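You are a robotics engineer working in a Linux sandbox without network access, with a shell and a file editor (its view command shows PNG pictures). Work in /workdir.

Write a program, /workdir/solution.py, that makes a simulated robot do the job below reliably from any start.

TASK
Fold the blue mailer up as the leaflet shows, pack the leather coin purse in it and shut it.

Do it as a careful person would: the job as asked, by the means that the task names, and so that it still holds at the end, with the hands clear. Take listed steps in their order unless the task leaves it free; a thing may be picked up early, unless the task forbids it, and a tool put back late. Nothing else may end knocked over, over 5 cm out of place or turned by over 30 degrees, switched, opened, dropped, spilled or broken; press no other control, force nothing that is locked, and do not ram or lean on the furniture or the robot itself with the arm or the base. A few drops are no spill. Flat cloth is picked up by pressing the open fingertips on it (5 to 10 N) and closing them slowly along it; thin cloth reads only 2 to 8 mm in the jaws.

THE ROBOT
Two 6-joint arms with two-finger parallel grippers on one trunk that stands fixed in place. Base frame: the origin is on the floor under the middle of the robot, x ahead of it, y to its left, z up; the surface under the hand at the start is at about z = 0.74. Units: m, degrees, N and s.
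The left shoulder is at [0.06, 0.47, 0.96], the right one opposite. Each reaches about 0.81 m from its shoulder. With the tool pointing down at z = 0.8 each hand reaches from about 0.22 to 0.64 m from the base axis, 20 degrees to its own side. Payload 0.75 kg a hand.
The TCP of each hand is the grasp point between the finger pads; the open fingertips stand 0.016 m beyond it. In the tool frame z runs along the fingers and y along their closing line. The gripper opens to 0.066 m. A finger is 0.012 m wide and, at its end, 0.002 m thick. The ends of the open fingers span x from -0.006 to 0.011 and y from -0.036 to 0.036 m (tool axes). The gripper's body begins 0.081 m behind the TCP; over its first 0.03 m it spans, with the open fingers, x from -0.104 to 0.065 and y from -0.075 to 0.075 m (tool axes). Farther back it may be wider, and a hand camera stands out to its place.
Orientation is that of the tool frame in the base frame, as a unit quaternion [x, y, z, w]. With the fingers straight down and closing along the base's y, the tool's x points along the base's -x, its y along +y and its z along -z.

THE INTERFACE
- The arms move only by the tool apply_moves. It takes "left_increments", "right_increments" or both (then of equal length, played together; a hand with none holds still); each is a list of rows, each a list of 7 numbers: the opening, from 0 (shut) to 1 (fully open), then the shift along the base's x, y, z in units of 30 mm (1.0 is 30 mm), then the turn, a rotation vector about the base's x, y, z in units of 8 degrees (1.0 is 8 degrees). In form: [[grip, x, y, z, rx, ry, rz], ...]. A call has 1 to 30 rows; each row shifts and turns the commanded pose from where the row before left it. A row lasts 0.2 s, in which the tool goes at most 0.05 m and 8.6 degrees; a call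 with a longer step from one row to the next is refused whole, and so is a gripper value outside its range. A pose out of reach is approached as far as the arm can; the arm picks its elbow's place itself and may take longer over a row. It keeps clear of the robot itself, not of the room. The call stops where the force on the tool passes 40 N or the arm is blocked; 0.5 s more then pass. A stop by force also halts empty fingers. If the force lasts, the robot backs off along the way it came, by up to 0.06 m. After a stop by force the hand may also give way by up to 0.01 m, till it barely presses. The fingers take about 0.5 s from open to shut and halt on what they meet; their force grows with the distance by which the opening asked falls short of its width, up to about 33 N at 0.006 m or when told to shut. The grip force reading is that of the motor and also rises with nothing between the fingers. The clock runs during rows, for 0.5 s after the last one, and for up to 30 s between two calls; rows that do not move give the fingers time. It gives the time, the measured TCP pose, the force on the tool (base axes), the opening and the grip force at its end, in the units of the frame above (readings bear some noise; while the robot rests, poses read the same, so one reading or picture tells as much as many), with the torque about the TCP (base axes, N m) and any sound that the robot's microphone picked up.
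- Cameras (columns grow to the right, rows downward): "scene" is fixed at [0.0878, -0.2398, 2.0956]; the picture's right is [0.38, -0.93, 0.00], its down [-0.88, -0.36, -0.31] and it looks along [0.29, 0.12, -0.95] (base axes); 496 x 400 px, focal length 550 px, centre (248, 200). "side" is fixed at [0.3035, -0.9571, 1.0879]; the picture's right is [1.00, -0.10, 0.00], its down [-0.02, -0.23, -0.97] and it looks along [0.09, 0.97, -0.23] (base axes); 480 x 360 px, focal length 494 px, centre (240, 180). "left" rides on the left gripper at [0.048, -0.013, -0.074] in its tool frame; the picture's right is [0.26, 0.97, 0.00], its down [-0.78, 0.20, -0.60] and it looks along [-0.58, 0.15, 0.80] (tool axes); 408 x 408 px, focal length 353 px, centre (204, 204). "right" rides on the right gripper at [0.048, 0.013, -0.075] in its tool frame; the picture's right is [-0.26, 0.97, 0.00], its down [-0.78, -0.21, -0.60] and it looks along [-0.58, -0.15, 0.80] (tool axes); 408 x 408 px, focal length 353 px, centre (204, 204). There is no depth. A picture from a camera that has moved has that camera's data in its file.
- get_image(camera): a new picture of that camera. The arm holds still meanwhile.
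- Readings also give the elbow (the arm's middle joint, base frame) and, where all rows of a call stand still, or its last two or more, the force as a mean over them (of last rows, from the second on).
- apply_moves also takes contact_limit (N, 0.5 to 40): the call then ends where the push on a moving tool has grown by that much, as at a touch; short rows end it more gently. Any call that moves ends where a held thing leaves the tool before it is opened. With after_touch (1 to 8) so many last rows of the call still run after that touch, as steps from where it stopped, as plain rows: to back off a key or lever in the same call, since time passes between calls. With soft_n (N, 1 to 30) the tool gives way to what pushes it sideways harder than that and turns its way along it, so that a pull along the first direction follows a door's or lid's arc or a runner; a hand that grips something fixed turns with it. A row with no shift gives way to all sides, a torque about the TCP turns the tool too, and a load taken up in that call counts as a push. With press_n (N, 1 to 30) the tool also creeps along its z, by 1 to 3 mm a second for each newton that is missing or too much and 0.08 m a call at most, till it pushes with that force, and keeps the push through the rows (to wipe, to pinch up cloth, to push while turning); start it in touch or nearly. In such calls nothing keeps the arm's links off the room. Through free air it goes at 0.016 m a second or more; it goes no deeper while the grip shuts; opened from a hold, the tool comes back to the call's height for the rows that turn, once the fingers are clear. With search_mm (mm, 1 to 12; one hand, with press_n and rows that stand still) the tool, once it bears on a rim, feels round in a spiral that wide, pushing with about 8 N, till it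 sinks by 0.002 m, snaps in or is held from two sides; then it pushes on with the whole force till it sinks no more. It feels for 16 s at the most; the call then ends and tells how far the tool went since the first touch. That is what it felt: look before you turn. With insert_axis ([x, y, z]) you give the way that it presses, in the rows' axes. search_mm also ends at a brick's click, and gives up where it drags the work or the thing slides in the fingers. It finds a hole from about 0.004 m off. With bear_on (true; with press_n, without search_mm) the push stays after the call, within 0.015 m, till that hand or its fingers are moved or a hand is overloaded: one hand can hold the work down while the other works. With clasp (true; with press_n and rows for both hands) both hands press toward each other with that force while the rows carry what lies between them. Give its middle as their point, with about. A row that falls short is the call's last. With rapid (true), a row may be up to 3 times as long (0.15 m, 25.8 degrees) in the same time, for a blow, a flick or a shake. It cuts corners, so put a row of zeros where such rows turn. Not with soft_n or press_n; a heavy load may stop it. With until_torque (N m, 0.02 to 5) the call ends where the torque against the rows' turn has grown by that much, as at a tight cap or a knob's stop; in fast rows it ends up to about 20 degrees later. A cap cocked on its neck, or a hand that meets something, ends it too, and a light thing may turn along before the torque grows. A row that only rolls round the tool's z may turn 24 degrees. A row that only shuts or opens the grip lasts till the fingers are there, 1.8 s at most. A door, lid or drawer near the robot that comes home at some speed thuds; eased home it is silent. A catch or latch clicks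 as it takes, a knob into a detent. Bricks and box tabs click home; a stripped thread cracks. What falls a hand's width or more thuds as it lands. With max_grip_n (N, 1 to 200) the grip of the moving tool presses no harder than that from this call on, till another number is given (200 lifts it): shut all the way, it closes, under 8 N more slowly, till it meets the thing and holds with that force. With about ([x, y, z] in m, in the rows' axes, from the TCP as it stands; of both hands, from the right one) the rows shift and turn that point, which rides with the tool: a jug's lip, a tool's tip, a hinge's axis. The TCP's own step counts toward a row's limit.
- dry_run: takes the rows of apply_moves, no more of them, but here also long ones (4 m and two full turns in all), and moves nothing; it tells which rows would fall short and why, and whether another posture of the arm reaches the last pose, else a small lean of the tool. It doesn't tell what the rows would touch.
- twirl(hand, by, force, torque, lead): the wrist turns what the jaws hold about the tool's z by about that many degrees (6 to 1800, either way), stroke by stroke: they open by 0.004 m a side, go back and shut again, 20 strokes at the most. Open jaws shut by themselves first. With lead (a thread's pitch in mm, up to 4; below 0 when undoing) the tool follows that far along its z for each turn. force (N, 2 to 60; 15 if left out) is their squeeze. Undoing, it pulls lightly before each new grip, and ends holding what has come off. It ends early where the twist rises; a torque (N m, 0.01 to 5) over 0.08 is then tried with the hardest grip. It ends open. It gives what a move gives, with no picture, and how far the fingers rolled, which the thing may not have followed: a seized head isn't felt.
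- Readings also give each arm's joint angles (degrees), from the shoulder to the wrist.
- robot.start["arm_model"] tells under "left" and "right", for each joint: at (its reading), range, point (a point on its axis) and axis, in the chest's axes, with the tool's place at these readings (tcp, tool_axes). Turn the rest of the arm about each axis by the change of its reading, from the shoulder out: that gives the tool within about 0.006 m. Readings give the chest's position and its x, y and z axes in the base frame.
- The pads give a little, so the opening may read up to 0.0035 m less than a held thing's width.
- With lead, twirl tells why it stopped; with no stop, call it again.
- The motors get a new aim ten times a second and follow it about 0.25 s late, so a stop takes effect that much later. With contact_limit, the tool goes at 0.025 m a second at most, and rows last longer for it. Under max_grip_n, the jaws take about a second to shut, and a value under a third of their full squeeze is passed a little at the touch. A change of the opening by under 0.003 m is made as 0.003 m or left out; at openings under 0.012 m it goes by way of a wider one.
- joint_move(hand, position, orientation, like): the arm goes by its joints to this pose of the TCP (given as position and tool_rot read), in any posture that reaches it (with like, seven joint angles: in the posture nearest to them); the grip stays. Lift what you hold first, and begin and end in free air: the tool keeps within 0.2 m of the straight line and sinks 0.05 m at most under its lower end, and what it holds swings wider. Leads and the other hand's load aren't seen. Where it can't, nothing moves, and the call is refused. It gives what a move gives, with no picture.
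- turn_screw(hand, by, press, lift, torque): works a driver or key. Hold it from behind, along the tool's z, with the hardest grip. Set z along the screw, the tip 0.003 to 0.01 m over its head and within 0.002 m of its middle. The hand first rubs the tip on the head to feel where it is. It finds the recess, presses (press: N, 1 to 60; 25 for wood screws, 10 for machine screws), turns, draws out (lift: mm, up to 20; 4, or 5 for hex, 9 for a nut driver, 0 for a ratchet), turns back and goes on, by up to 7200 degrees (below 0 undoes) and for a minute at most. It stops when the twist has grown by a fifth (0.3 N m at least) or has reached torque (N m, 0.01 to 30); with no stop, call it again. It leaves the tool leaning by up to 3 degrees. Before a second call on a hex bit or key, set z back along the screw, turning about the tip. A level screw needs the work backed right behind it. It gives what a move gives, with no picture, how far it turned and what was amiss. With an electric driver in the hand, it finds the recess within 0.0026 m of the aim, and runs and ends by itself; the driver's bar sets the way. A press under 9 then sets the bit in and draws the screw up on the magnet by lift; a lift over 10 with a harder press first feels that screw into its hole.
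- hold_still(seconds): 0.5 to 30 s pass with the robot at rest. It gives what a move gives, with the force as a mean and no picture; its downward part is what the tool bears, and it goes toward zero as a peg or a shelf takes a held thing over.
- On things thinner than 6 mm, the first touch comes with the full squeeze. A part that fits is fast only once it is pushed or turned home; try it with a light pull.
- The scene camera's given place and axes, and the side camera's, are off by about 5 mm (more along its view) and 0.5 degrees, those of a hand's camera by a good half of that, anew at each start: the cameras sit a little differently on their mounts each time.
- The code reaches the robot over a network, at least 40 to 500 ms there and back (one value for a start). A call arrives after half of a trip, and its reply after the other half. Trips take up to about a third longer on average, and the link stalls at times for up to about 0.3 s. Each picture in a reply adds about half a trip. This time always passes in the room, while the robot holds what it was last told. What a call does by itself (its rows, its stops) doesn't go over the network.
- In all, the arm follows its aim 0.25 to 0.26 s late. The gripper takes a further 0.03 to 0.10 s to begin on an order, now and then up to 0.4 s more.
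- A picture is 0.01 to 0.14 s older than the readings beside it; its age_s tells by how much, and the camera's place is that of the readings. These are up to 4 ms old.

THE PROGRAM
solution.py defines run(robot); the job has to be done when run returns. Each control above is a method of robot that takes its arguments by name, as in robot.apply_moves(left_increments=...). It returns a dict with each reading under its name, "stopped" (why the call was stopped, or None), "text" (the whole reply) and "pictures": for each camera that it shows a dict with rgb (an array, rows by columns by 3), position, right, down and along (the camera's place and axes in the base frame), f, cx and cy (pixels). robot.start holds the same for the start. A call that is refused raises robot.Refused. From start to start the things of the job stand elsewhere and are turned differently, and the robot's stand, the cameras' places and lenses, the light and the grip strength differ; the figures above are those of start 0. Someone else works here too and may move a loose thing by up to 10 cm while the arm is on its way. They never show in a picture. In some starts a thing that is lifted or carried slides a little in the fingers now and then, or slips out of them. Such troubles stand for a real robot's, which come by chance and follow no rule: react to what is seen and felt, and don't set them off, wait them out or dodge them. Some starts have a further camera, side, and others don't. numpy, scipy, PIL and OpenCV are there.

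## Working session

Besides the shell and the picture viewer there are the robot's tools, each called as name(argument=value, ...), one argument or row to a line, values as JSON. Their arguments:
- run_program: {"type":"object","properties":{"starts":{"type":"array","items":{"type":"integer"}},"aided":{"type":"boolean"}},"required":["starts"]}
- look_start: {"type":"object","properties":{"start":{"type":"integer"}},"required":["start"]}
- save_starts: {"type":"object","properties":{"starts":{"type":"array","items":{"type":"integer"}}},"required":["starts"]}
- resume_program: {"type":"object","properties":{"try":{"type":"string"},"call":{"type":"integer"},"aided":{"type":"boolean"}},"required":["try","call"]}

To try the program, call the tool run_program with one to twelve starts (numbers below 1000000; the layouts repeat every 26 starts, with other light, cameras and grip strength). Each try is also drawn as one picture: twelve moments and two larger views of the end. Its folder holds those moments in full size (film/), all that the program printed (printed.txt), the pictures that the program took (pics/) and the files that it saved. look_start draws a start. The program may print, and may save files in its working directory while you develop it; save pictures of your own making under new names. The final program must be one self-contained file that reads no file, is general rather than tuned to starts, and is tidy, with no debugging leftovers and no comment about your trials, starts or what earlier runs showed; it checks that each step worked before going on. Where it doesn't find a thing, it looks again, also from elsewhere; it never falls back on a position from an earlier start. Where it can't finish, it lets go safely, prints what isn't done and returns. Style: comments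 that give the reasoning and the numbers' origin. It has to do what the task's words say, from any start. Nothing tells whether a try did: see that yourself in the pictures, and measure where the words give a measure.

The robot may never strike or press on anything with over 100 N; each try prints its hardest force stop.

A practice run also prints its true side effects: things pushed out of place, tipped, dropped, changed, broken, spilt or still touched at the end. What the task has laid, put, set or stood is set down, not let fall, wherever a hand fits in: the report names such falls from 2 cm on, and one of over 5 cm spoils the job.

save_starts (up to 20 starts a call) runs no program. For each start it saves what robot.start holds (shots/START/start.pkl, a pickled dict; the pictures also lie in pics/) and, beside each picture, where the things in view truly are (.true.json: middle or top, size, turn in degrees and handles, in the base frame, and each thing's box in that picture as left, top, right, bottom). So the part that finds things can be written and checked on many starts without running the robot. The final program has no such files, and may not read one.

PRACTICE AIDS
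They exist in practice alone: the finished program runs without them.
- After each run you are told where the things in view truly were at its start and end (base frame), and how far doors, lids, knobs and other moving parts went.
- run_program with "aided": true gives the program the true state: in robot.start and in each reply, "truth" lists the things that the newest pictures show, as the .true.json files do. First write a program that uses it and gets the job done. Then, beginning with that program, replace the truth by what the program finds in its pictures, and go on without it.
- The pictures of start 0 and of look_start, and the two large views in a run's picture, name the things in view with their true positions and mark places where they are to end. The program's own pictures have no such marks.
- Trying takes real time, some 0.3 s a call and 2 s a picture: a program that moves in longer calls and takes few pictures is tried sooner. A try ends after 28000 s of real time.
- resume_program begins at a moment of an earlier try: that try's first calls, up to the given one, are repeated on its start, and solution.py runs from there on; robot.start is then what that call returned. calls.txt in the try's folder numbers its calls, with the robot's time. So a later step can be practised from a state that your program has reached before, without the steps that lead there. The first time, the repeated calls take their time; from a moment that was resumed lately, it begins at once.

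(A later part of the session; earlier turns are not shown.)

```bash
cd /workdir; ls; wc -l src/*; cat go.sh final.sh sab2.py
```

```text
__pycache__
an1.py
an2.py
an3.py
an4.py
an5.py
bak
cal0.py
d1.py
des.py
dry.py
e1.py
e10.py
e11.py
e12.py
e13.py
e14.py
e15.py
e16.py
e17.py
e18.py
e19.py
e2.py
e20.py
e21.py
e22.py
e23.py
e24.py
e25.py
e26.py
e3.py
e30.py
e4.py
e5.py
e6.py
e7.py
e8.py
e9.py
ed1.py
ed2.py
ed3.py
eq.py
eq2.py
ev.py
final.sh
fit0.py
fr.py
geo0.py
go.sh
gr.py
hf.py
kin0.py
kp0.py
lf.py
lf2.py
lf3.py
lib0.py
lib1.py
mont.py
mv.py
o.sh
ov.py
pc.py
pics
probe.py
rect0.py
runs
sab.py
sab2.py
ser.py
shots
sl.py
sm.py
solution.py
src
start0
t1.py
t10.py
t11.py
t2.py
t3.py
t4.py
t5.py
t6.py
t7.py
t8.py
t9.py
tab.py
tj.py
top.py
tr.py
v
vz.py
    13 src/0_head.py
   292 src/a_arm.py
   132 src/b_model.py
   426 src/c_vision.py
   273 src/d_moves.py
    77 src/dev.py
    61 src/dev2.py
   782 src/e_steps.py
    15 src/z_main.py
  2071 total
cat src/a_arm.py src/b_model.py src/c_vision.py src/d_moves.py src/e_steps.py src/dev.py src/dev2.py > solution.py
for a in "$@"; do echo "$a" >> solution.py; done
python3 -m py_compile solution.py
cat src/0_head.py src/a_arm.py src/b_model.py src/c_vision.py src/d_moves.py src/e_steps.py src/z_main.py | grep -v '^ *self\.note(' > solution.py
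python3 -m py_compile solution.py

_draw = Job.draw_tab
PLAN = {'left': [], 'right': ['drag']}
def draw_tab(s, hand):
    if not PLAN[hand]: return _draw(s, hand)
    what = PLAN[hand].pop(0); stop = partial(s.on_side, hand)
    s.rig.move(step=5, **{hand: [stop(77, 15, 21)]})
    if what != 'roll': s.rig.move(wait=3, **{hand: [stop(83, 15, 0)]})
    if what == 'drag':
        s.rig.move(wait=2, **{hand: [stop(80, 15, 30)]}); s.rig.move(**{hand: [stop(83, 75, 34)]}); s.unpinch('left'); s.look(); s.hold_front('right', 0, 20)
        way = [Mailer(*p) for p in np.linspace((s.m.x, s.m.y, s.m.yaw), (420, -235, -140), 8)]
        s.rig.move(step=10, right=[(m.at(31, -51.2, 28), leaning(m.yaw, 'right', 20)) for m in way])
        s.note('dragged', 'right'); raise Failed('sabotage')
    s.rig.move(wait=2, **{hand: [stop(80, 15, 30)]}); s.rig.move(**{hand: [stop(83, 75, 34)]}); s.note('SAB ' + what, hand)
X.draw_tab = draw_tab
```

```bash
cd /workdir; cat src/e_steps.py
```

```text
# ---------------------------------------------------------------- the job
ATTEMPTS = 6                         # for each step
PARK = np.array([500.0, -340.0])     # where the purse waits: clear of the work, well within the right arm's reach
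PURSE_GRIP = 41.0                    # told this, the jaws read 45 on the soft, 50 mm purse; empty ones get there


def rest_angle(most):
    """Card springs back. A crease is elastic up to 13 degrees; held farther for some seconds, it keeps
    about 0.62 of the rest. So a wall has to go to some 145 degrees to stay nearly upright."""
    return 0.62 * (most - 13)


class Job(Bench):
    """The steps. Places are given on the blank's outlines (see make_panels). A hand's lean is what keeps
    its wide body off the card and the other hand while its wrist stays bent."""

    def __init__(self, robot):
        super().__init__(robot)
        self.places = ()      # where the mailer has to lie for the steps

    # -------- holding and moving the mailer
    def held_by(self, hand):
        """Taking hold shifts the mailer by a few mm; if it is much more, the hand has missed."""
        self.holder = hand
        self.note("hold", hand)
        if self.look() > 14:
            raise Failed("the mailer moved as it was taken hold of")

    def hold(self, hand, u, v, lean, roll=0):
        """Pin the card to the table with the shut fingertips; 24 N keep it from slipping under the 4 to 6 N
        of a fold. Near the robot's plate the hand leans away from it."""
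        for towards in (0, -10, -20, -30):
            R = self.tilt(hand, lean, towards, roll)
            if hand_cloud(self.at(hand, u, v, 1), R, 0)[:, 0].min() > PLATE[0]:
                break
        self.go(**{hand: (self.at(hand, u, v, 20), R, 0)})
        self.rig.move(step=4, **{hand: [(self.at(hand, u, v, 1),)]})
        self.arm[hand].push = -24 * UP
        self.rig.move(**{hand: [self.arm[hand].goal()]})
        self.held_by(hand)

    def pinch(self, hand, p, R, gap, depth):
        """Slide the open fingers over a flap, along their own length, and shut them on its 2 mm."""
        self.go(**{hand: (p - depth * R[:, 2], R, gap)})
        self.rig.move(wait=1, **{hand: [(p, R, gap)]})
        self.rig.move(wait=4, **{hand: [(p, R, 0)]})
        if not 0.6 < self.arm[hand].width < 4:
            raise Failed(f"the {hand} fingers did not shut on the card")

    def unpinch(self, hand, gap=36, depth=55):
        """The push ends before the jaws open, or the soft arm would lunge."""
        p, R = self.arm[hand].goal()
        self.rig.move(wait=3, **{hand: [(p, R, 0, np.zeros(3)), (p, R, gap)]})
        self.rig.move(**{hand: [(p - depth * R[:, 2],)]})
        if hand == self.holder:
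            self.holder = None

    def hold_front(self, hand, force=12, lean=46):
        """Hold the box by its front wall, between the notch and the ear, and press it to the table."""
        p, R = self.at(hand, 31, -51.2, 29), self.tilt(hand, lean)
        self.pinch(hand, p, R, 36, 55)
        self.rig.move(**{hand: [(p, R, 0, -force * UP)]})
        self.held_by(hand)

    def hold_back(self, hand):
        """Hold the box by the foot of its lid, and draw the back wall upright, which takes about 3 N."""
        s, slope = SIDE[hand], self.m.fold["back"] + self.m.fold["lid"]

        def foot(back):
            folds = {"back": back, "lid": slope - back}
            frame = self.m.frame("lid", folds)[0]
            return self.m.at(s * 56, 113, 0, "lid", folds), axes(frame @ (-s * sind(42), -cosd(42), 0), s * frame[:, 0])

        self.pinch(hand, *foot(self.m.fold["back"]), 36, 85)
        forward = -self.m.frame()[0][:, 1]
        self.rig.move(step=2, **{hand: [(*foot(self.m.fold["back"] + 2), 0, forward - 16 * UP),
                                        (*foot(89), 0, 2.5 * forward - 16 * UP)]})
        self.m.fold.update(back=89, lid=slope - 89)
        self.loose |= {"back", "lid"}
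        self.held_by(hand)

    def bring(self, x, y):
        """Square the mailer up to the robot at a place where both arms can work on it."""
        for _ in range(4):
            if np.hypot(self.m.x - x, self.m.y - y) < 20 and abs(self.m.yaw + 90) < 6:
                return
            start = np.array([self.m.x, self.m.y, self.m.yaw])
            way = [Mailer(*pose) for pose in np.linspace(start, (x, y, -90), 6)]
            if all(self.m.fold[h + " outer"] < 12 for h in HANDS):
                self.slide(way)
            else:
                self.tow(way)
            self.m.x, self.m.y, self.m.yaw = x, y, -90
            self.look()
        raise Failed("the mailer would not be moved")

    def slide(self, way):
        """Drag the blank with a fingertip of each hand on it, as far apart as both can reach. The pads
        grip the card better than the table does."""
        spots = [(155, -15), (150, 30), (110, 10), (60, 0)]
        if self.m.fold["back"] < 3:
            spots += [(100, 160), (50, 130)]
        raised = self.m.cloud()
        raised = raised[raised[:, 2] > TABLE + 30]
        paths = {}
        for hand, arm in self.arm.items():
            for (u, v), lean in product(spots, ((8, 0), (22, 0), (36, 0), (36, 20))):
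                path = [(m.at(SIDE[hand] * u, v, 0), leaning(m.yaw, hand, *lean, 90)) for m in way]
                if clearance(raised, path[0][0] + 12 * UP, path[0][1], 0) > 10 and all(
                        arm.reaches(p, R, 15) and clearance(self.leaflet, p + 30 * UP, R, 0) > 20 for p, R in path):
                    paths[hand] = path
                    break
            else:
                raise Failed(f"the {hand} hand does not reach the blank")
        self.go(**{h: (path[0][0] + 60 * UP, path[0][1], 0) for h, path in paths.items()})
        self.rig.move(**{h: [(path[0][0] + 11 * UP,)] for h, path in paths.items()})
        self.rig.move(step=3, **{h: path[:1] for h, path in paths.items()})
        for hand, path in paths.items():
            # Along the way goes the table's friction, 0.4 of the push down.
            self.arm[hand].push = -11 * UP + 4.5 * unit(path[-1][0] - path[0][0])
        self.rig.move(step=10, **paths)
        for hand in HANDS:
            self.note("slid", hand)
            self.arm[hand].push = np.zeros(3)
        self.rig.move(**{h: [arm.goal(), (arm.goal()[0] + 60 * UP,)] for h, arm in self.arm.items()})

    def tow(self, way):
        """With its side flaps up, the box is drawn along by its front wall."""
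        for hand, lean in product(HANDS if self.m.y > 0 else HANDS[::-1], (46, 30, 15)):
            stops = [(m.at(SIDE[hand] * 31, -51.2, 28), leaning(m.yaw, hand, lean)) for m in way]
            if all(self.arm[hand].reaches(p, R, 15) and clearance(self.leaflet, p, R, 36) > 10 for p, R in stops):
                break
        else:
            raise Failed("neither hand reaches the box")
        self.hold_front(hand, 0, lean)
        self.rig.move(step=10, **{hand: stops[1:]})
        self.unpinch(hand)

    # -------- the purse
    def draw_purse(self):
        """Draw a purse that lies too far for an upright hand nearer, with a fingertip on its top."""
        arm, top = self.arm["right"], np.array([*self.purse[:2], TABLE + 22])
        back = unit((arm.points[0] - top) * (1, 1, 0))

        def leant(lean):
            return axes(-sind(lean) * back - cosd(lean) * UP, back)

        lean = next((a for a in range(15, 61, 5) if arm.reaches(top + 40 * UP, leant(a), 10)), None)
        if lean is None or self.at_box(top):
            raise Failed("the purse is out of reach")
        self.go(right=(top + 40 * UP, leant(lean), 0))
        self.rig.move(step=5, right=[(top,), (top, None, 0, -6 * UP)])
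        self.rig.move(step=8, right=[(top + 75 * back, leant(lean - 12), 0, 3 * back - 6 * UP)])
        self.note("drawn", "right")
        self.rise("right", (0, 0, 0), (0, 0, 40))

    def take_purse(self):
        """Grip the purse across its width, with the fingertips 10 mm off the table. Returns where they are."""
        rig, arm = self.rig, self.arm["right"]
        self.find_purse()
        for _ in range(ATTEMPTS):
            x, y, yaw = self.purse
            p, yaw = np.array([x, y, TABLE + 10]), yaw % 180 - 180
            R, gap = axes(-UP, (cosd(yaw), sind(yaw), 0)), 60 if self.at_box(p) else OPEN
            if not arm.reaches(p + 50 * UP, R):
                self.draw_purse()
                self.find_purse()
                continue
            self.go(right=(p + 50 * UP, R, gap))
            # A last look from right above: the purse may have been moved meanwhile, and the jaws have
            # only 8 mm to spare on each side of it.
            seen = self.spot_purse("right", p, 30)
            if seen is None or np.linalg.norm(seen[:2] - p[:2]) > 15 or abs(sind(seen[2] - yaw)) > 0.15:
                if self.at_box(p):
                    self.look()
                self.find_purse()
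                continue
            p += R[:, 1] * ((seen[:2] - p[:2]) @ R[:2, 1])
            rig.move(step=10, right=[(p + 35 * UP,), (p,)])
            rig.move(wait=5, right=[(p, R, PURSE_GRIP)])
            self.note("purse", "right")
            if self.has_purse():
                return p
            rig.move(wait=2, right=[(p, R, gap)])
            rig.move(right=[(p + 60 * UP,)])
            self.find_purse()
        raise Failed("the purse could not be gripped")

    def has_purse(self):
        return PURSE_GRIP + 2 < self.arm["right"].width < 56

    def carry(self, stops, step=20):
        try:
            self.rig.move(step=step, carrying=True, right=stops)
        except Failed:
            if self.has_purse():
                # Lower it onto whatever is below, so that it does not fall when the hand lets go.
                self.rig.move(step=5, touch=10, right=[((*self.arm["right"].pose()[0][:2], TABLE + 10),)])
            raise
        if not self.has_purse():
            raise Failed("the purse slipped")

    def park_purse(self):
        """The blank needs the middle of the table. The purse travels 7 mm up, so that a slip is no fall."""
        p = self.take_purse()
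        down, R = np.array([*PARK, p[2]]), axes(-UP, (0, -1, 0))
        self.carry([(p + 7 * UP,), (down + 7 * UP, R), (down,)])
        self.rig.move(wait=2, right=[(down, R, OPEN)])
        self.rig.move(right=[(down + 60 * UP,)])
        self.purse = np.array([*PARK, -90])

    def pack(self):
        rig, p = self.rig, self.take_purse()
        # The purse has only about 25 mm of room all round in the box, so that has to be where it was.
        if self.update([self.view("scene"), self.view("left")]) > 15:
            raise Failed("the mailer was moved")
        # The hand leans 3 degrees away from the lid and keeps 15 mm forward till it is down between the walls.
        R = turn(np.radians(3) * self.m.frame()[0][:, 0]) @ self.tilt("right", 0)

        def stop(u, v, z, gap=PURSE_GRIP):
            return self.at("right", u, v, z), R, gap

        if self.at_box(p):
            self.carry([(p + 63 * UP,), stop(0, -15, 73)])
        else:
            # The purse is lifted only beside the box, and only to 14 mm over its walls.
            self.carry([(p + 8 * UP,), stop(185, -15, 18)])
            self.carry([stop(165, -15, 73), stop(0, -15, 73)])
        self.note("over", "right")
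        self.carry([stop(0, -8, 60), stop(0, 2, 35), stop(0, 2, 13)], 8)
        self.note("in", "right")
        # It rests on the floor now. Opened wider than 55 mm, the fingers' backs would meet the walls.
        rig.move(wait=3, right=[stop(0, 2, 13, 55)])
        rig.move(step=8, right=[stop(0, 2, 35, 55), stop(0, -12, 70, 55), stop(60, -20, 100, 55)])
        self.note("out", "right")
        self.purse = np.array([self.m.x, self.m.y, self.m.yaw])

    def packed(self):
        """Whether the purse lies on the box's floor, clear of where the wings come down, 75 mm to each side."""
        for camera in ("scene", "right"):
            seen = self.spot_purse(camera, (self.m.x, self.m.y), 110)
            if seen is not None:
                self.purse = seen
                corners = PURSE @ turn(UP * np.radians(seen[2] - self.m.yaw)).T
                return (np.abs(corners[:, :2] + self.in_box(seen)) < (73, 53)).all()
        return False

    # -------- front and back walls
    def scoop(self, inward, lean_to, lean, roll, gap):
        """A hand whose outer pad faces inward, tipped up by roll, and where that pad's lowest corner is.
        With the jaws shut, the back of a fingertip stands in for the pad."""
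        along = np.cross(inward, UP)
        R = turn(np.radians(roll) * along)
        along = along * np.sign(along @ self.m.frame()[0] @ (*lean_to, 0))
        R = R @ axes(-sind(lean) * along - cosd(lean) * UP, along)
        return R, 5 * R[:, 0] + (-gap / 2 if gap else 2) * R[:, 1] * np.sign(R[:, 1] @ inward)

    def swung(self, hinge, angle, bends):
        """The folds with this crease at an angle. bends: softer creases farther out, which give way
        first, and by how much at the most."""
        turned = angle - self.m.fold[hinge]
        return {hinge: angle, **{name: self.m.fold[name] + np.clip(turned, 0, most) for name, most in bends.items()}}

    def peel(self, hand, hinge, panel, edge, inward, lean_to, lean, top, bends, release=True):
        """Raise a flap that lies low, by friction: a pad is pressed against its edge with 5 N and takes it up.
        Once the flap is steep it rests against the pad by itself, and the push eases off."""
        rig, arm, m = self.rig, self.arm[hand], self.m
        rest, flat_inward = m.fold[hinge], unit((*inward, 0))
        inward = m.frame()[0] @ flat_inward
        R, corner = self.scoop(inward, lean_to, lean, 5, OPEN)
        height = m.at(*edge, -1, panel)[2] - TABLE
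        outside = m.at(*edge, -1, panel) - 5 * inward - corner
        self.loose |= {hinge, panel, *bends}
        self.go(**{hand: (outside + 25 * UP, R, OPEN)})
        rig.move(step=8, **{hand: [(outside + 8 * UP,)]})
        # The edge is only 2 mm high, so the table has to tell how low the fingertip really is.
        rig.move(step=3, **{hand: [(outside - min(height + 3, 12) * UP,)]})
        sink = (arm.pose()[0] - outside)[2] * UP

        def stop(angle, load, off=0.0):
            folds = self.swung(hinge, angle, bends)
            radial = m.frame(panel, folds)[0] @ flat_inward
            return m.at(*edge, -1, panel, folds) + 1.6 * radial - off * inward + sink - corner, R, OPEN, load * radial

        def load(angle):
            return np.interp(angle, (24, 44), (5, 0))

        # The pad clings to the table, and slides up to the edge only as the push down fades.
        pushes = [6 * inward - (height < 6) * down * UP for down in (8, 8, 6, 4, 2, 0, 0, -1, -1)]
        rig.move(**{hand: [(stop(rest, 0)[0], R, OPEN, push) for push in pushes]})
        self.note("engaged", hand)
        angles = rest + np.r_[0.5, 1, 2, 3:24:1.5, 24:90:3]      # slowest where the hold is weakest
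< truncated lines 295-497 >
...wn", hand)

    def on_side(self, hand, u, z, gap, down=0):
        """An upright hand with its jaws across the side wall, near the tab."""
        return self.at(hand, u, -14, z), self.tilt(hand, 0, 0, -90), gap, -down * UP

    def draw_tab(self, hand):
        """Pinch the rolled wall low down, which brings the tab over its slot, then let a light grip
        slide down the wall to draw the tab in. The finished wall's middle is at u = 83."""
        rig, stop = self.rig, partial(self.on_side, hand)
        rig.move(step=5, **{hand: [stop(77, 15, 21)]})
        self.note("low", hand)
        rig.move(wait=3, **{hand: [stop(83, 15, 0)]})
        # A grip does not ease reliably once it is shut, so the jaws open a little and shut anew, with 7 N.
        rig.move(wait=3, **{hand: [stop(83, 15, 13)]})
        rig.move(wait=7, grip=7, **{hand: [stop(83, 15, 0)]})
        self.note("light", hand)
        # The push takes the sliding fingertips another 5 mm down, to just over the floor.
        rig.move(step=3, wait=2, grip=7, **{hand: [stop(83, 9, 0, 12)]})
        self.note("slid", hand)
        rig.move(wait=2, grip=7, **{hand: [stop(83, 9, 0), stop(83, 9, 22)]})
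        rig.move(**{hand: [stop(83, 70, 22)]})

    def press_side(self, hand, force):
        """Press on the wall's top, which is 49 mm high."""
        stop = partial(self.on_side, hand)
        self.go(**{hand: stop(83, 66, 3)})
        self.rig.move(step=3, wait=3, **{hand: [stop(83, 50, 3), stop(83, 49, 3, force)]})
        self.note("pressed", hand)
        self.rig.move(**{hand: [stop(83, 75, 3)]})

    def side_wall(self, hand):
        """Roll a side wall and press its top till the tab has clicked home. Till one side is locked the back
        wall leans outward and lifts its ears into the way, so the other hand holds it upright."""
        rig, other, outer = self.rig, OTHER[hand], hand + " outer"
        creases = {outer, hand + " top", hand + " inner"}

        def standing():
            """With its tab out of the slot, the wall springs back to about 50 degrees, if not always at once."""
            return self.m.fold[outer] >= 82

        if standing():
            self.loose |= creases
        (self.hold_front if self.m.firm else self.hold_back)(other)
        self.loose |= creases
        if not (rig.clicked and standing()):
            if standing():
                self.go(**{hand: self.on_side(hand, 83, 70, 28)})
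                rig.move(step=10, **{hand: [self.on_side(hand, 83, 25, 28)]})
            else:
                self.roll_side(hand)
            self.draw_tab(hand)
            self.m.fold.update(dict.fromkeys(creases, 90.0))
            if not rig.clicked:
                self.look()
        for force in (18, 26):      # catches take up to about 25 N
            if standing():
                self.press_side(hand, force)
            if rig.clicked:
                break
        self.unpinch(other, depth=55 if self.m.firm else 85)
        self.loose |= creases
        self.look()
        if rig.clicked and standing():
            rig.clicked = False
            self.m.firm |= {hinge for hinge in self.m.fold if hinge.startswith(hand) and "wing" not in hinge}
            if other + " outer" in self.m.firm:
                self.m.firm |= {"front", "back"}
            self.m.fold.update(dict.fromkeys(self.m.firm, 90.0))

    # -------- the lid
    def bend_by_tuck(self, gap, bent, rest):
        """Take the tuck flap by its end, hold the lid and the flap at the angles bent, and let go at rest."""
        def stop(lid, tuck):
            folds = {"lid": lid, "tuck": tuck}
            frame = self.m.frame("tuck", folds)[0]
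            return self.m.at(54, 222, 0, "tuck", folds), axes(frame @ (-cosd(15), -sind(15), 0), frame[:, 1])

        self.hold_front("left")
        start = self.m.fold["lid"], self.m.fold["tuck"]
        self.pinch("right", *stop(*start), gap, 50)
        self.rig.move(step=10, right=[stop(*angles) for angles in np.linspace(start, bent, 19)[1:]])
        self.rig.robot.hold_still(seconds=15)
        self.note("bent", "right")
        self.rig.move(step=10, right=[stop(*angles) for angles in np.linspace(bent, rest, 9)])
        self.unpinch("right", 20)
        self.m.fold["lid"], self.m.fold["tuck"] = rest
        self.unpinch("left")

    def crease_tuck(self):
        """Held at 130 degrees, the flap rests at about 70, from where a finger can bend it in for shutting."""
        try:
            self.bend_by_tuck(36, (0, 130), (0, 70))
        finally:
            self.loose |= {"lid", "tuck"}

    def open_lid(self):
        """The hand's rail reaches 75 mm to each side, so the lid has to lean back for the purse to go in."""
        tuck = self.m.fold["tuck"]
        try:
            self.bend_by_tuck(22, (-62, tuck), (-30, tuck))
        finally:
            self.loose |= {"lid"}

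    def wing(self, hand):
        """As with an ear, one finger sweeps the wing round, and the jaws then squeeze it towards the lid.
        It goes to 160 degrees, since it has to rest at over 90 to come down inside the side wall."""
        self.hold_front(OTHER[hand])
        m, rig, s, panel = self.m, self.rig, SIDE[hand], hand + " wing"

        def stop(angle, off=0.0, gap=None):
            radius = np.interp(angle, (70, 115, 160), (30, 27, 42))
            v, lean = (np.interp(angle, (70, 150), ends) for ends in ((142, 156), (62, 72)))
            # The lid is soft: it gives way by up to 15 degrees while the wing is pushed.
            folds = {panel: angle, "lid": m.fold["lid"] + np.interp(angle, (0, 15, 60, 95, 120), (0, 15, 14, 5, 2))}
            frame = m.frame("lid", folds)[0]
            pad = m.at(s * (77.1 + radius), v, -1, panel, folds) + off * frame[:, 2]
            pad += 3 * s * sind(min(angle, 90)) * frame[:, 0]
            gap = gap or self.sweeping_gap(angle, radius)
            return pad - gap / 2 * frame[:, 2], axes(frame @ (-s * sind(lean), -cosd(lean), 0), s * frame[:, 0]), gap

        rest = m.fold[panel]
        first, R, gap = stop(rest, -18 - 0.8 * np.interp(rest, (0, 15, 60), (0, 15, 0)))
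        self.loose |= {panel, "lid"}
        self.go(**{hand: (first - 25 * R[:, 2], R, gap)})
        rig.move(step=8, **{hand: [(first,)] + [stop(a) for a in np.arange(rest, 46, 10)]})
        self.note("half", hand)
        rig.move(step=8, **{hand: [stop(a) for a in np.arange(55, 86, 10)]})
        self.note("swept", hand)
        rig.move(step=8, wait=1, **{hand: [stop(a) for a in (90, 90, 105, 120, 135, 150, 160)]})
        self.note("squeezed", hand)
        rig.robot.hold_still(seconds=12)
        # A pad that draws back over the wing would drag it open like a pawl, so it first lifts clear.
        rig.move(step=5, wait=2, **{hand: [stop(160, off, off + 16 + off / 4) for off in (10, 20, 30, 40)]})
        self.note("lifted", hand)
        p, R = self.arm[hand].goal()
        rig.move(**{hand: [(p - 75 * R[:, 2],)]})
        m.fold[panel] = 93
        self.unpinch(OTHER[hand])

    def hold_rim(self):
        """Pin the box by the top of its left wall, the one place that the closing lid leaves free."""
        R, rim = self.tilt("left", 29), self.at("left", 88, -28, 49)
        self.go(left=(rim + 19 * UP, R, 0))
        self.rig.move(step=4, left=[(rim,)])
        self.rig.move(left=[(rim, R, 0, -16 * UP)])
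        self.held_by("left")

    def shut(self):
        """Push the lid over, bend the tuck flap in between the fingers, lead it behind the front wall, press."""
        for hand in HANDS:
            if self.m.fold["lid"] < 25 and self.m.fold[hand + " wing"] < 82:
                self.wing(hand)
                self.look()
        self.hold_rim()
        self.loose |= {"lid", "tuck"}
        m, rig = self.m, self.rig
        B = m.frame()[0]

        def jaws(rear, roll, gap, push):
            """The hand comes from the right, with its rear fingertip here; that tip's edge is 4 mm lower."""
            tip = turn(np.radians(roll) * B[:, 0])
            return rear + tip @ (4 * UP - gap / 2 * B[:, 1]), tip @ self.tilt("right", 58), gap, B @ push

        def on_lid(lid, gap, off=0.0, down=0.0):
            """The rear fingertip lies on the lid, 22 mm behind the tuck's crease."""
            slope = max(lid, 0)
            rear = m.at(25, 198.4, -1 - off, "lid", {"lid": lid}) + 22 * B @ (0, sind(slope), -cosd(slope))
            return jaws(rear, 0, gap, (0, 0, -down))

        def on_corner(lid, tuck, reach=21):
            """The front fingertip lies on the tuck flap, the rear one on the lid. The flap takes up to 4 N."""
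            folds, roll = {"lid": lid, "tuck": tuck}, np.interp(tuck, (65, 112), (0, 15))
            front = m.at(25, 198.4 + reach, -1, "tuck", folds)
            across, normal = B @ (0, cosd(roll), sind(roll)), m.frame("lid", folds)[0][:, 2]
            gap = (m.at(25, 198.4, -1, "lid", folds) - front) @ normal / (across @ normal)
            return jaws(front + gap * across, roll, gap, (0, roll / 4, -roll / 8))

        rest = min(m.fold["lid"], 55)
        first = on_lid(rest, 62, 8 + max(0, m.fold["lid"] - 55))
        self.go(right=(first[0] - 45 * first[1][:, 2], *first[1:3]))
        rig.move(right=[first])
        rig.move(step=8, right=[on_lid(a, 62) for a in np.arange(rest, max(rest + 1, 52), 4)])
        self.note("pushed", "right")
        # A wing that stands out comes down on the side wall with the lid at 31 degrees, 25 mm short of here.
        if np.linalg.norm(self.arm["right"].pose()[0] - self.arm["right"].goal()[0]) > 12:
            self.loose |= {"left wing", "right wing"}
            raise Failed("a wing catches on the side wall")
        if rest < 40:
            # A lid that still springs hard would wedge its corner deep into the jaws, so it is first
            # creased: down to 80 degrees, where the flap hangs just clear of the front wall, and back.
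            rig.move(step=8, right=[on_lid(a, 62) for a in range(56, 83, 4)])
            rig.robot.hold_still(seconds=6)
            self.note("creased", "right")
            rig.move(step=8, wait=20, right=[on_lid(a, 62) for a in range(76, 51, -4)])
            self.note("back", "right")
        # With the lid at 66 degrees the flap's edge passes the front wall's top; bent to 118, it is well inside.
        rig.move(step=8, wait=2, right=[on_corner(55, a) for a in (65, 65, 80, 95, 108, 118)])
        self.note("cornered", "right")
        rig.move(step=4, right=[on_corner(a, 118) for a in (59, 62, 65, 68)])
        self.note("entering", "right")
        # The front finger climbs the flap as that sinks behind the wall.
        way = (71, 115, 20), (74, 112, 18), (77, 108, 15), (80, 104, 12)
        rig.move(step=4, right=[on_corner(*stop) for stop in way])
        self.note("entered", "right")
        rig.move(step=5, right=[on_lid(81, 36), on_lid(82, 45), on_lid(85, 50), on_lid(90, 50)])
        self.note("down", "right")
        rig.move(wait=5, right=[on_lid(90, 50, 0, 12)])
        self.note("pressed", "right")
        rig.move(step=5, wait=2, right=[on_lid(90, 50, 30)])
        self.note("off", "right")
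        self.m.fold.update(lid=90, tuck=90)
        self.rise("left", (10, 0, 25))

    # -------- the order of the work
    def steps(self):
        """(what it achieves, whether that is so, how to do it, where the mailer has to lie for it).
        Each angle lies some 10 degrees under what the step aims at, and is still enough for the next step.
        A lid whose flap has missed the box springs back to about 50 degrees."""
        def folded(least, *hinges):
            return lambda: all(self.m.fold[hinge] >= least for hinge in hinges)

        def raised(hand):
            return lambda: self.m.at(SIDE[hand] * 185.5, 0, 0, hand + " inner")[2] > TABLE + 62

        def locked(hand):
            return lambda: hand + " outer" in self.m.firm

        def lid_slope():
            return self.m.fold["back"] + self.m.fold["lid"]

        near, middle, front, far = self.places
        return [
            ("the purse out of the way", lambda: self.find_purse()[1] < PARK[1] + 40, self.park_purse, None),
            ("the lid off the table", lambda: lid_slope() > 20, self.lift_lid, near),
            ("the back wall up", folded(72, "back"), self.back_wall, middle),
            ("the front wall creased", folded(9, "front"), self.crease_front, front),
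            ("the front wall half up", folded(28, "front"), self.lift_front, front),
            ("the front wall up", folded(72, "front"), self.front_wall, front),
            *[(f"the {h} ears in", folded(76, h + " front ear", h + " back ear"), partial(self.ears, h), far)
              for h in HANDS],
            *[(f"the {h} wall up", raised(h), partial(self.raise_side, h), far) for h in HANDS],
            *[(f"the {h} wall rolled and locked", locked(h), partial(self.side_wall, h), far) for h in HANDS],
            ("the tuck flap folded", folded(58, "tuck"), self.crease_tuck, far),
            *[(f"the {h} wing folded", folded(85, h + " wing"), partial(self.wing, h), far) for h in HANDS[::-1]],
            ("the lid wide open", lambda: lid_slope() < 68, self.open_lid, far),
            ("the purse packed", self.packed, self.pack, far),
            ("the lid shut", folded(85, "lid"), self.shut, far),
        ]

    def prepare(self):
        """Gauge the arms, and choose where on the table the work is to lie."""
        def leaflet(y, width):
            return self.leaflet[np.abs(self.leaflet[:, 1] - y) < width, 0].min(initial=np.inf)

        self.survey()
        # The table is known to reach as near as the blank lay. The flat blank has to be near for the left
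        # hand to get behind its wing, with its far edge (v = 240) short of the leaflet; the box has to be
        # farther off, for the hands to work at its front clear of the robot's plate.
        edge = self.m.cloud()[:, 0].min()
        x = max(min(320, leaflet(40, 75) - 253), edge + 35)
        y = 40 + max(0, x - 330)
        front, far = max(410, edge + 85), max(min(400, leaflet(0, 240) - 145), edge + 85)
        self.places = (x, y), (max(x, 285), y), (front, 0), (far, 0)
        self.look()

    def achieve(self, name, done, action, place):
        """Work at a step till a fresh look shows that it is done."""
        look = None
        for attempt in range(ATTEMPTS + 1):
            try:
                if look:
                    look()
                if done():
                    return
                if attempt < ATTEMPTS:
                    if place:
                        self.bring(*place)
                    action()
                look = self.look
            except (Failed, self.rig.robot.Refused) as mishap:
                print(f"While getting {name}: {mishap}")
                self.note("MISHAP %s" % mishap)
                self.back_off()
                look = self.look_anew
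        raise Failed(f"{ATTEMPTS} attempts did not get {name}")
```

```bash
cd /workdir; cat src/d_moves.py
```

```text
# ---------------------------------------------------------------- getting about and looking
NUDGED = 144       # how far off the mailer is sought as a rule: someone may move it by 10 cm
DRAGGED = 306      # and after a mishap, in which a hand may have taken it along


def leaning(yaw, hand, lean, towards=0.0, roll=0.0):
    """The hand leans from upright towards its own side (0) or the robot (90). Unrolled, its camera is
    on the low side; rolled by 90 it faces the robot and the fingers close along the lean."""
    s = SIDE[hand]
    d = np.array([s * cosd(towards), -sind(towards), 0])
    R = axes(-sind(lean) * d - cosd(lean) * UP, cosd(lean) * d - sind(lean) * UP)
    return turn(UP * np.radians(yaw)) @ R @ turn(UP * np.radians(s * roll))


class Bench:
    """What is known of the table, and how to get about over it."""

    def __init__(self, robot):
        self.rig = Rig(robot)
        self.arm = self.rig.arm
        self.m = None                      # the mailer
        self.loose = set()                 # its creases that were worked since the last look
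        self.purse = None                  # x, y and yaw, as last seen
        self.leaflet = np.zeros((0, 3))    # points along its foot
        self.holder = None                 # the hand that holds the mailer down
        self.scene_correction = np.eye(4)  # from the scene camera's given place to its true one

    def at(self, hand, u, v, z):
        """A point by the mailer: u towards this hand's side, z above the table."""
        return self.m.at(SIDE[hand] * u, v, z - 1)

    def tilt(self, hand, lean, towards=0.0, roll=0.0):
        return leaning(self.m.yaw, hand, lean, towards, roll)

    def obstacles(self, hand):
        """Points on everything that this hand must not brush."""
        other = self.arm[OTHER[hand]]
        clouds = [hand_cloud(*other.goal(), other.gap)]
        # The leaflet leans back by about 35 degrees; to be safe it is taken to stand steeper than that.
        clouds += [self.leaflet[::2] + (0.55 * z, 0, z) for z in range(0, 300, 12)]
        if self.m:
            clouds.append(self.m.cloud())
        if self.purse is not None:
            top = block(range(-52, 53, 8), range(-24, 25, 8), [24])
            clouds.append(top @ turn(UP * np.radians(self.purse[2])).T + (*self.purse[:2], TABLE))
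        return np.vstack(clouds)

    def plan(self, hand, p, R, gap):
        """The shortest of some ways to a pose on which the hand keeps 10 mm clear of everything: straight,
        or by a point behind, above or outside of either end."""
        arm, cloud = self.arm[hand], self.obstacles(hand)
        q0, q1 = arm.aim + arm.offset, arm.solve(p, R)
        p0, R0 = arm.goal()
        out = np.array([0, -SIDE[hand], 0])
        ends = [(p0, clearance(cloud, p0, R0, arm.gap)), (p, clearance(cloud, p, R, gap))]

        def escapes(q, tip, R):
            shifts = -50 * R[:, 2], 60 * UP, -100 * R[:, 2], 130 * UP, 90 * out + 40 * UP, 150 * out + 80 * UP
            return [(0, q)] + [(np.linalg.norm(d), arm.placed(q, tip + d)) for d in shifts]

        def leg(a, b, width):
            return [(*pose, width) for pose in arm.route(a, b)] if a is not b else []

        def needed(point):
            """Near its ends a way may be as tight as those ends are."""
            return min(10, *(c + 0.15 * np.linalg.norm(point - tip) - 1 for tip, c in ends))

        def room(stops):
            return min((clearance(cloud, *stop) - needed(stop[0]) for stop in stops), default=0)

        outs = [(cost, q, leg(q0, q, arm.gap)) for cost, q in escapes(q0, p0, R0)]
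        ins = [(cost, q, leg(q, q1, gap)) for cost, q in escapes(q1, p, R)]
        outs, ins = ([way for way in ways if room(way[2]) >= 0] for ways in (outs, ins))
        best = (-np.inf, None)
        for first, last in sorted(product(outs, ins), key=lambda pair: pair[0][0] + pair[1][0]):
            middle = leg(first[1], last[1], gap)
            best = max(best, (room(middle), first[2] + middle + last[2]), key=lambda way: way[0])
            if best[0] >= 0:
                break
        if best[0] < -6:      # 4 mm are left then, twice the hand's error
            raise Failed(f"no free way for the {hand} hand")
        return best[1]

    def go(self, **goals):
        """Take hands through free air to (tip, orientation, gap)."""
        self.rig.move(step=40, **{hand: self.plan(hand, *goal[:3]) for hand, goal in goals.items()})

    def rise(self, hand, *by):
        """Stop pushing and move off to these offsets: outward, towards the lid and up."""
        arm = self.arm[hand]
        arm.push = np.zeros(3)
        p = arm.goal()[0]
        self.rig.move(**{hand: [(p + self.m.frame()[0] @ (SIDE[hand] * u, v, z),) for u, v, z in by]})
        if hand == self.holder:
            self.holder = None

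    def overlook(self, hand, x, y):
        """A pose out of the way, from which the hand's camera sees this spot from the side and above."""
        return np.array([np.clip(x, 300, 450), y - SIDE[hand] * 250, TABLE + 150]), leaning(-90, hand, 8), OPEN

    def settle(self, goals):
        """Go to these poses unless the hands are about there, and use the rest to learn their commands anew."""
        goals = {h: goal for h, goal in goals.items()
                 if np.linalg.norm(goal[0] - self.arm[h].goal()[0]) > 25 or self.arm[h].gap < OPEN}
        if goals:
            self.go(**goals)
        for hand, arm in self.arm.items():
            if hand != self.holder and not arm.exact:
                self.rig.jump(hand, *arm.goal())

    def aside(self):
        """Both hands out of the scene camera's view of the work."""
        self.settle({h: (np.array([330.0, -SIDE[h] * 420, TABLE + 220]), leaning(-90, h, 8), OPEN) for h in HANDS})

    def view(self, camera):
        picture, arm = self.rig.picture(camera), self.arm.get(camera)
        return View(picture, hand_correction(arm, arm.q, arm.offset, arm.mount) if arm else self.scene_correction)

    def look(self, reach=NUDGED):
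        """Withdraw the free hands and see how the mailer stands. Returns how far it has moved."""
        free = [h for h in HANDS if h != self.holder]
        x, y, _ = (self.m.at(0, -51, 0) + self.m.at(0, 198, 0, "lid")) / 2
        self.settle({h: self.overlook(h, x - 20, y) for h in free})
        return self.update([self.view(camera) for camera in ("scene", *free)], reach)

    def look_anew(self):
        """After a mishap the mailer may lie anywhere near, with its walls bent. If it is far off, the hands
        were badly placed to see it, and look again."""
        loose = self.loose | {"front"}
        for _ in range(3):
            self.loose = set(loose)
            if self.look(DRAGGED) < 40:
                break

    def update(self, views, reach=NUDGED):
        before = self.m.at(0, 0, 0)
        self.m, edges = track(self.m, views, sorted(self.loose), reach)
        if edges < 40:      # about as much outline as one long side of the box
            raise Failed("the mailer is not seen where it was")
        self.loose = set()
        return np.linalg.norm(self.m.at(0, 0, 0) - before)

    def find_blank(self):
        """Find the flat blank anywhere in reach, in the scene camera's picture or, failing that, in a hand's."""
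        self.aside()
        middle, shape = np.array([380.0, 0]), mailer_shape(Mailer(0, 0, 0))
        for camera in ("scene", "scene", *HANDS):
            if camera in HANDS:
                self.settle({camera: self.overlook(camera, *middle)})
            view = self.view(camera)
            if camera == "scene":
                self.leaflet = leaflet_foot(view)
            *pose, share = locate(view, view.card, shape, middle, 330, np.arange(-270, 90, 5), 5)
            if share > 0.45:
                blank = Mailer(*pose)
                fit(blank, [view], {}, (0.01, 0.001), (5, 3, 2))
                return blank
        raise Failed("the mailer was not found")

    def viewpoints(self, hand, count):
        """Poses that show the blank from postures as unlike each other as can be, in the order of a short tour."""
        arm, cloud, poses, postures = self.arm[hand], self.obstacles(hand), [], []
        for lean, towards, roll, distance in product((0, 18, 36, 52), (-30, 10, 50), range(-90, 91, 45), (260, 330)):
            R = leaning(-90, hand, lean, towards, roll)
            axis = R @ CAMERA_AXIS[hand]
            p = self.m.at(0, 45, 0) - distance * axis - R @ (CAMERA[hand] - TIP)
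            # The arm is not gauged yet, so it keeps well off everything.
            if axis[2] < -0.5 and p[2] > TABLE + 75 and arm.reaches(p, R, 25) and clearance(cloud, p, R, OPEN) > 23:
                poses.append((p, R, OPEN))
                postures.append(arm.solve(p, R) * (2, 2, 2, 1, 1.5, 0.7))      # the inner joints move the hand most
        apart = np.linalg.norm(np.array(postures)[:, None] - postures, axis=2)
        chosen = [int(apart.sum(1).argmax())]
        while len(chosen) < min(count, len(poses)):
            chosen.append(int(apart[chosen].min(0).argmax()))
        tour = [chosen.pop(0)]
        while chosen:
            tour.append(chosen.pop(int(apart[tour[-1], chosen].argmin())))
        return [poses[k] for k in tour]

    def sight(self, hand):
        """Ten pictures of the blank, of which each gives six measures of the arm's twelve unknowns."""
        sightings = []
        for pose in self.viewpoints(hand, 10):
            self.go(**{hand: pose})
            view = self.view(hand)
            information = register(self.m, view)
            if information is not None:
                sightings.append((hand, self.arm[hand].q.copy(), view, information))
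        self.aside()
        return sightings

    def survey(self):
        """Find the blank and use it as a gauge: the hands are read up to 20 mm from where they are, and
        the folds need about 2 mm."""
        for hand, arm in self.arm.items():
            self.rig.jump(hand, *arm.pose())
        self.m = self.find_blank()
        for _ in range(3):
            before, sightings = self.m, [self.sight(hand) for hand in HANDS]
            self.m = self.find_blank()
            # The sightings are of use only if nobody has moved the blank meanwhile, and if they agree.
            moved = sum(np.linalg.norm(self.m.at(0, v, 0) - before.at(0, v, 0)) for v in (0, 150))
            if moved < 5 and min(map(len, sightings)) >= 5:
                motion, misfit = adjust(self.arm, sum(sightings, []), before.at(0, 0, 0))
                self.note("gauged %d %s" % (len(misfit), misfit.round(1)))
                if np.median(misfit) < 2.5:
                    break
        else:
            raise Failed("the arms could not be gauged on the blank")
        x, y, *_ = motion @ (*before.at(0, 0, 0), 1)
        self.m = Mailer(x, y, before.yaw + np.degrees(rotvec(motion[:3, :3])[2]))
        # The blank, now placed for the hands, in turn gauges the scene camera.
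        view = self.view("scene")
        view.place = motion @ view.place
        fit(self.m.copy(), [view], {}, (8, 0.5), (4, 3, 2, 2), (1e-3,) * 3)
        self.scene_correction = view.place @ np.linalg.inv(view.given)
        self.leaflet = leaflet_foot(view)

    def in_box(self, point):
        """(u, v) of a point on the table."""
        return (np.asarray(point[:2]) - (self.m.x, self.m.y)) @ self.m.frame()[0][:2, :2]

    def at_box(self, point):
        """Whether a purse with its middle here is in the finished box or may lean on it."""
        return bool(self.m.firm) and (np.abs(self.in_box(point)) < (150, 80)).all()

    def spot_purse(self, camera, near, reach):
        """The purse's x, y and yaw, or None where under a third of it is seen. Coarsely first, then to 1 mm."""
        view = self.view(camera)
        attitudes = product(range(-180, 0, 6), [0])
        x, y, (yaw, _), _ = locate(view, view.orange, purse_shape, np.array(near[:2]), reach, attitudes, 3)
        tilts, reach = ((-30, 0, 30), 24) if self.at_box((x, y)) else ([0], 10)
        attitudes = product(yaw + np.arange(-9, 10, 1.5), tilts)
        x, y, (yaw, _), share = locate(view, view.orange, purse_shape, np.array([x, y]), reach, attitudes, 1)
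        self.note("purse %s %s %.2f" % (camera, np.round([x, y, yaw]), share))
        return np.array([x, y, yaw]) if share > 0.3 else None

    def find_purse(self):
        """Look closely where the scene camera shows the purse or where it just was, then all over the
        part of the table that the right hand reaches."""
        hints = [self.spot_purse("scene", (460, -130), 330), self.purse]
        if hints[0] is not None and self.at_box(hints[0]):
            # From the side, the box's walls would hide it.
            self.purse = hints[0]
            return self.purse
        sweep = [(450, -150), (450, -330), (330, -250), (450, 30)]
        for x, y in [hint[:2] for hint in hints if hint is not None] + sweep:
            self.settle({"right": self.overlook("right", x, y)})
            found = self.spot_purse("right", (x, y), 170)
            if found is not None:
                self.purse = found
                return found
        raise Failed("the purse was not found")

    def back_off(self):
        """After a mishap: let go and draw the hands back the way their fingers point. The hand that holds
        the mailer goes last, or a finger that is caught in a crease would carry it off."""
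        hands, self.holder = sorted(HANDS, key=lambda hand: hand == self.holder), None
        for hand in hands:
            arm = self.arm[hand]
            arm.forget_command()
            p, R = arm.goal()
            if p[2] > TABLE + 120 and clearance(self.obstacles(hand), p, R, arm.gap) > 23:
                continue
            # The jaws open only a little, since they may be inside the box.
            gap = min(OPEN, max(arm.gap, arm.width + 12))
            for stops in ([(p + 2 * UP, R, gap)] * 3, [(p - 70 * R[:, 2] + 5 * UP,)]):
                try:
                    self.rig.move(step=10, **{hand: stops})
                except (Failed, self.rig.robot.Refused):
                    arm.forget_command()
```

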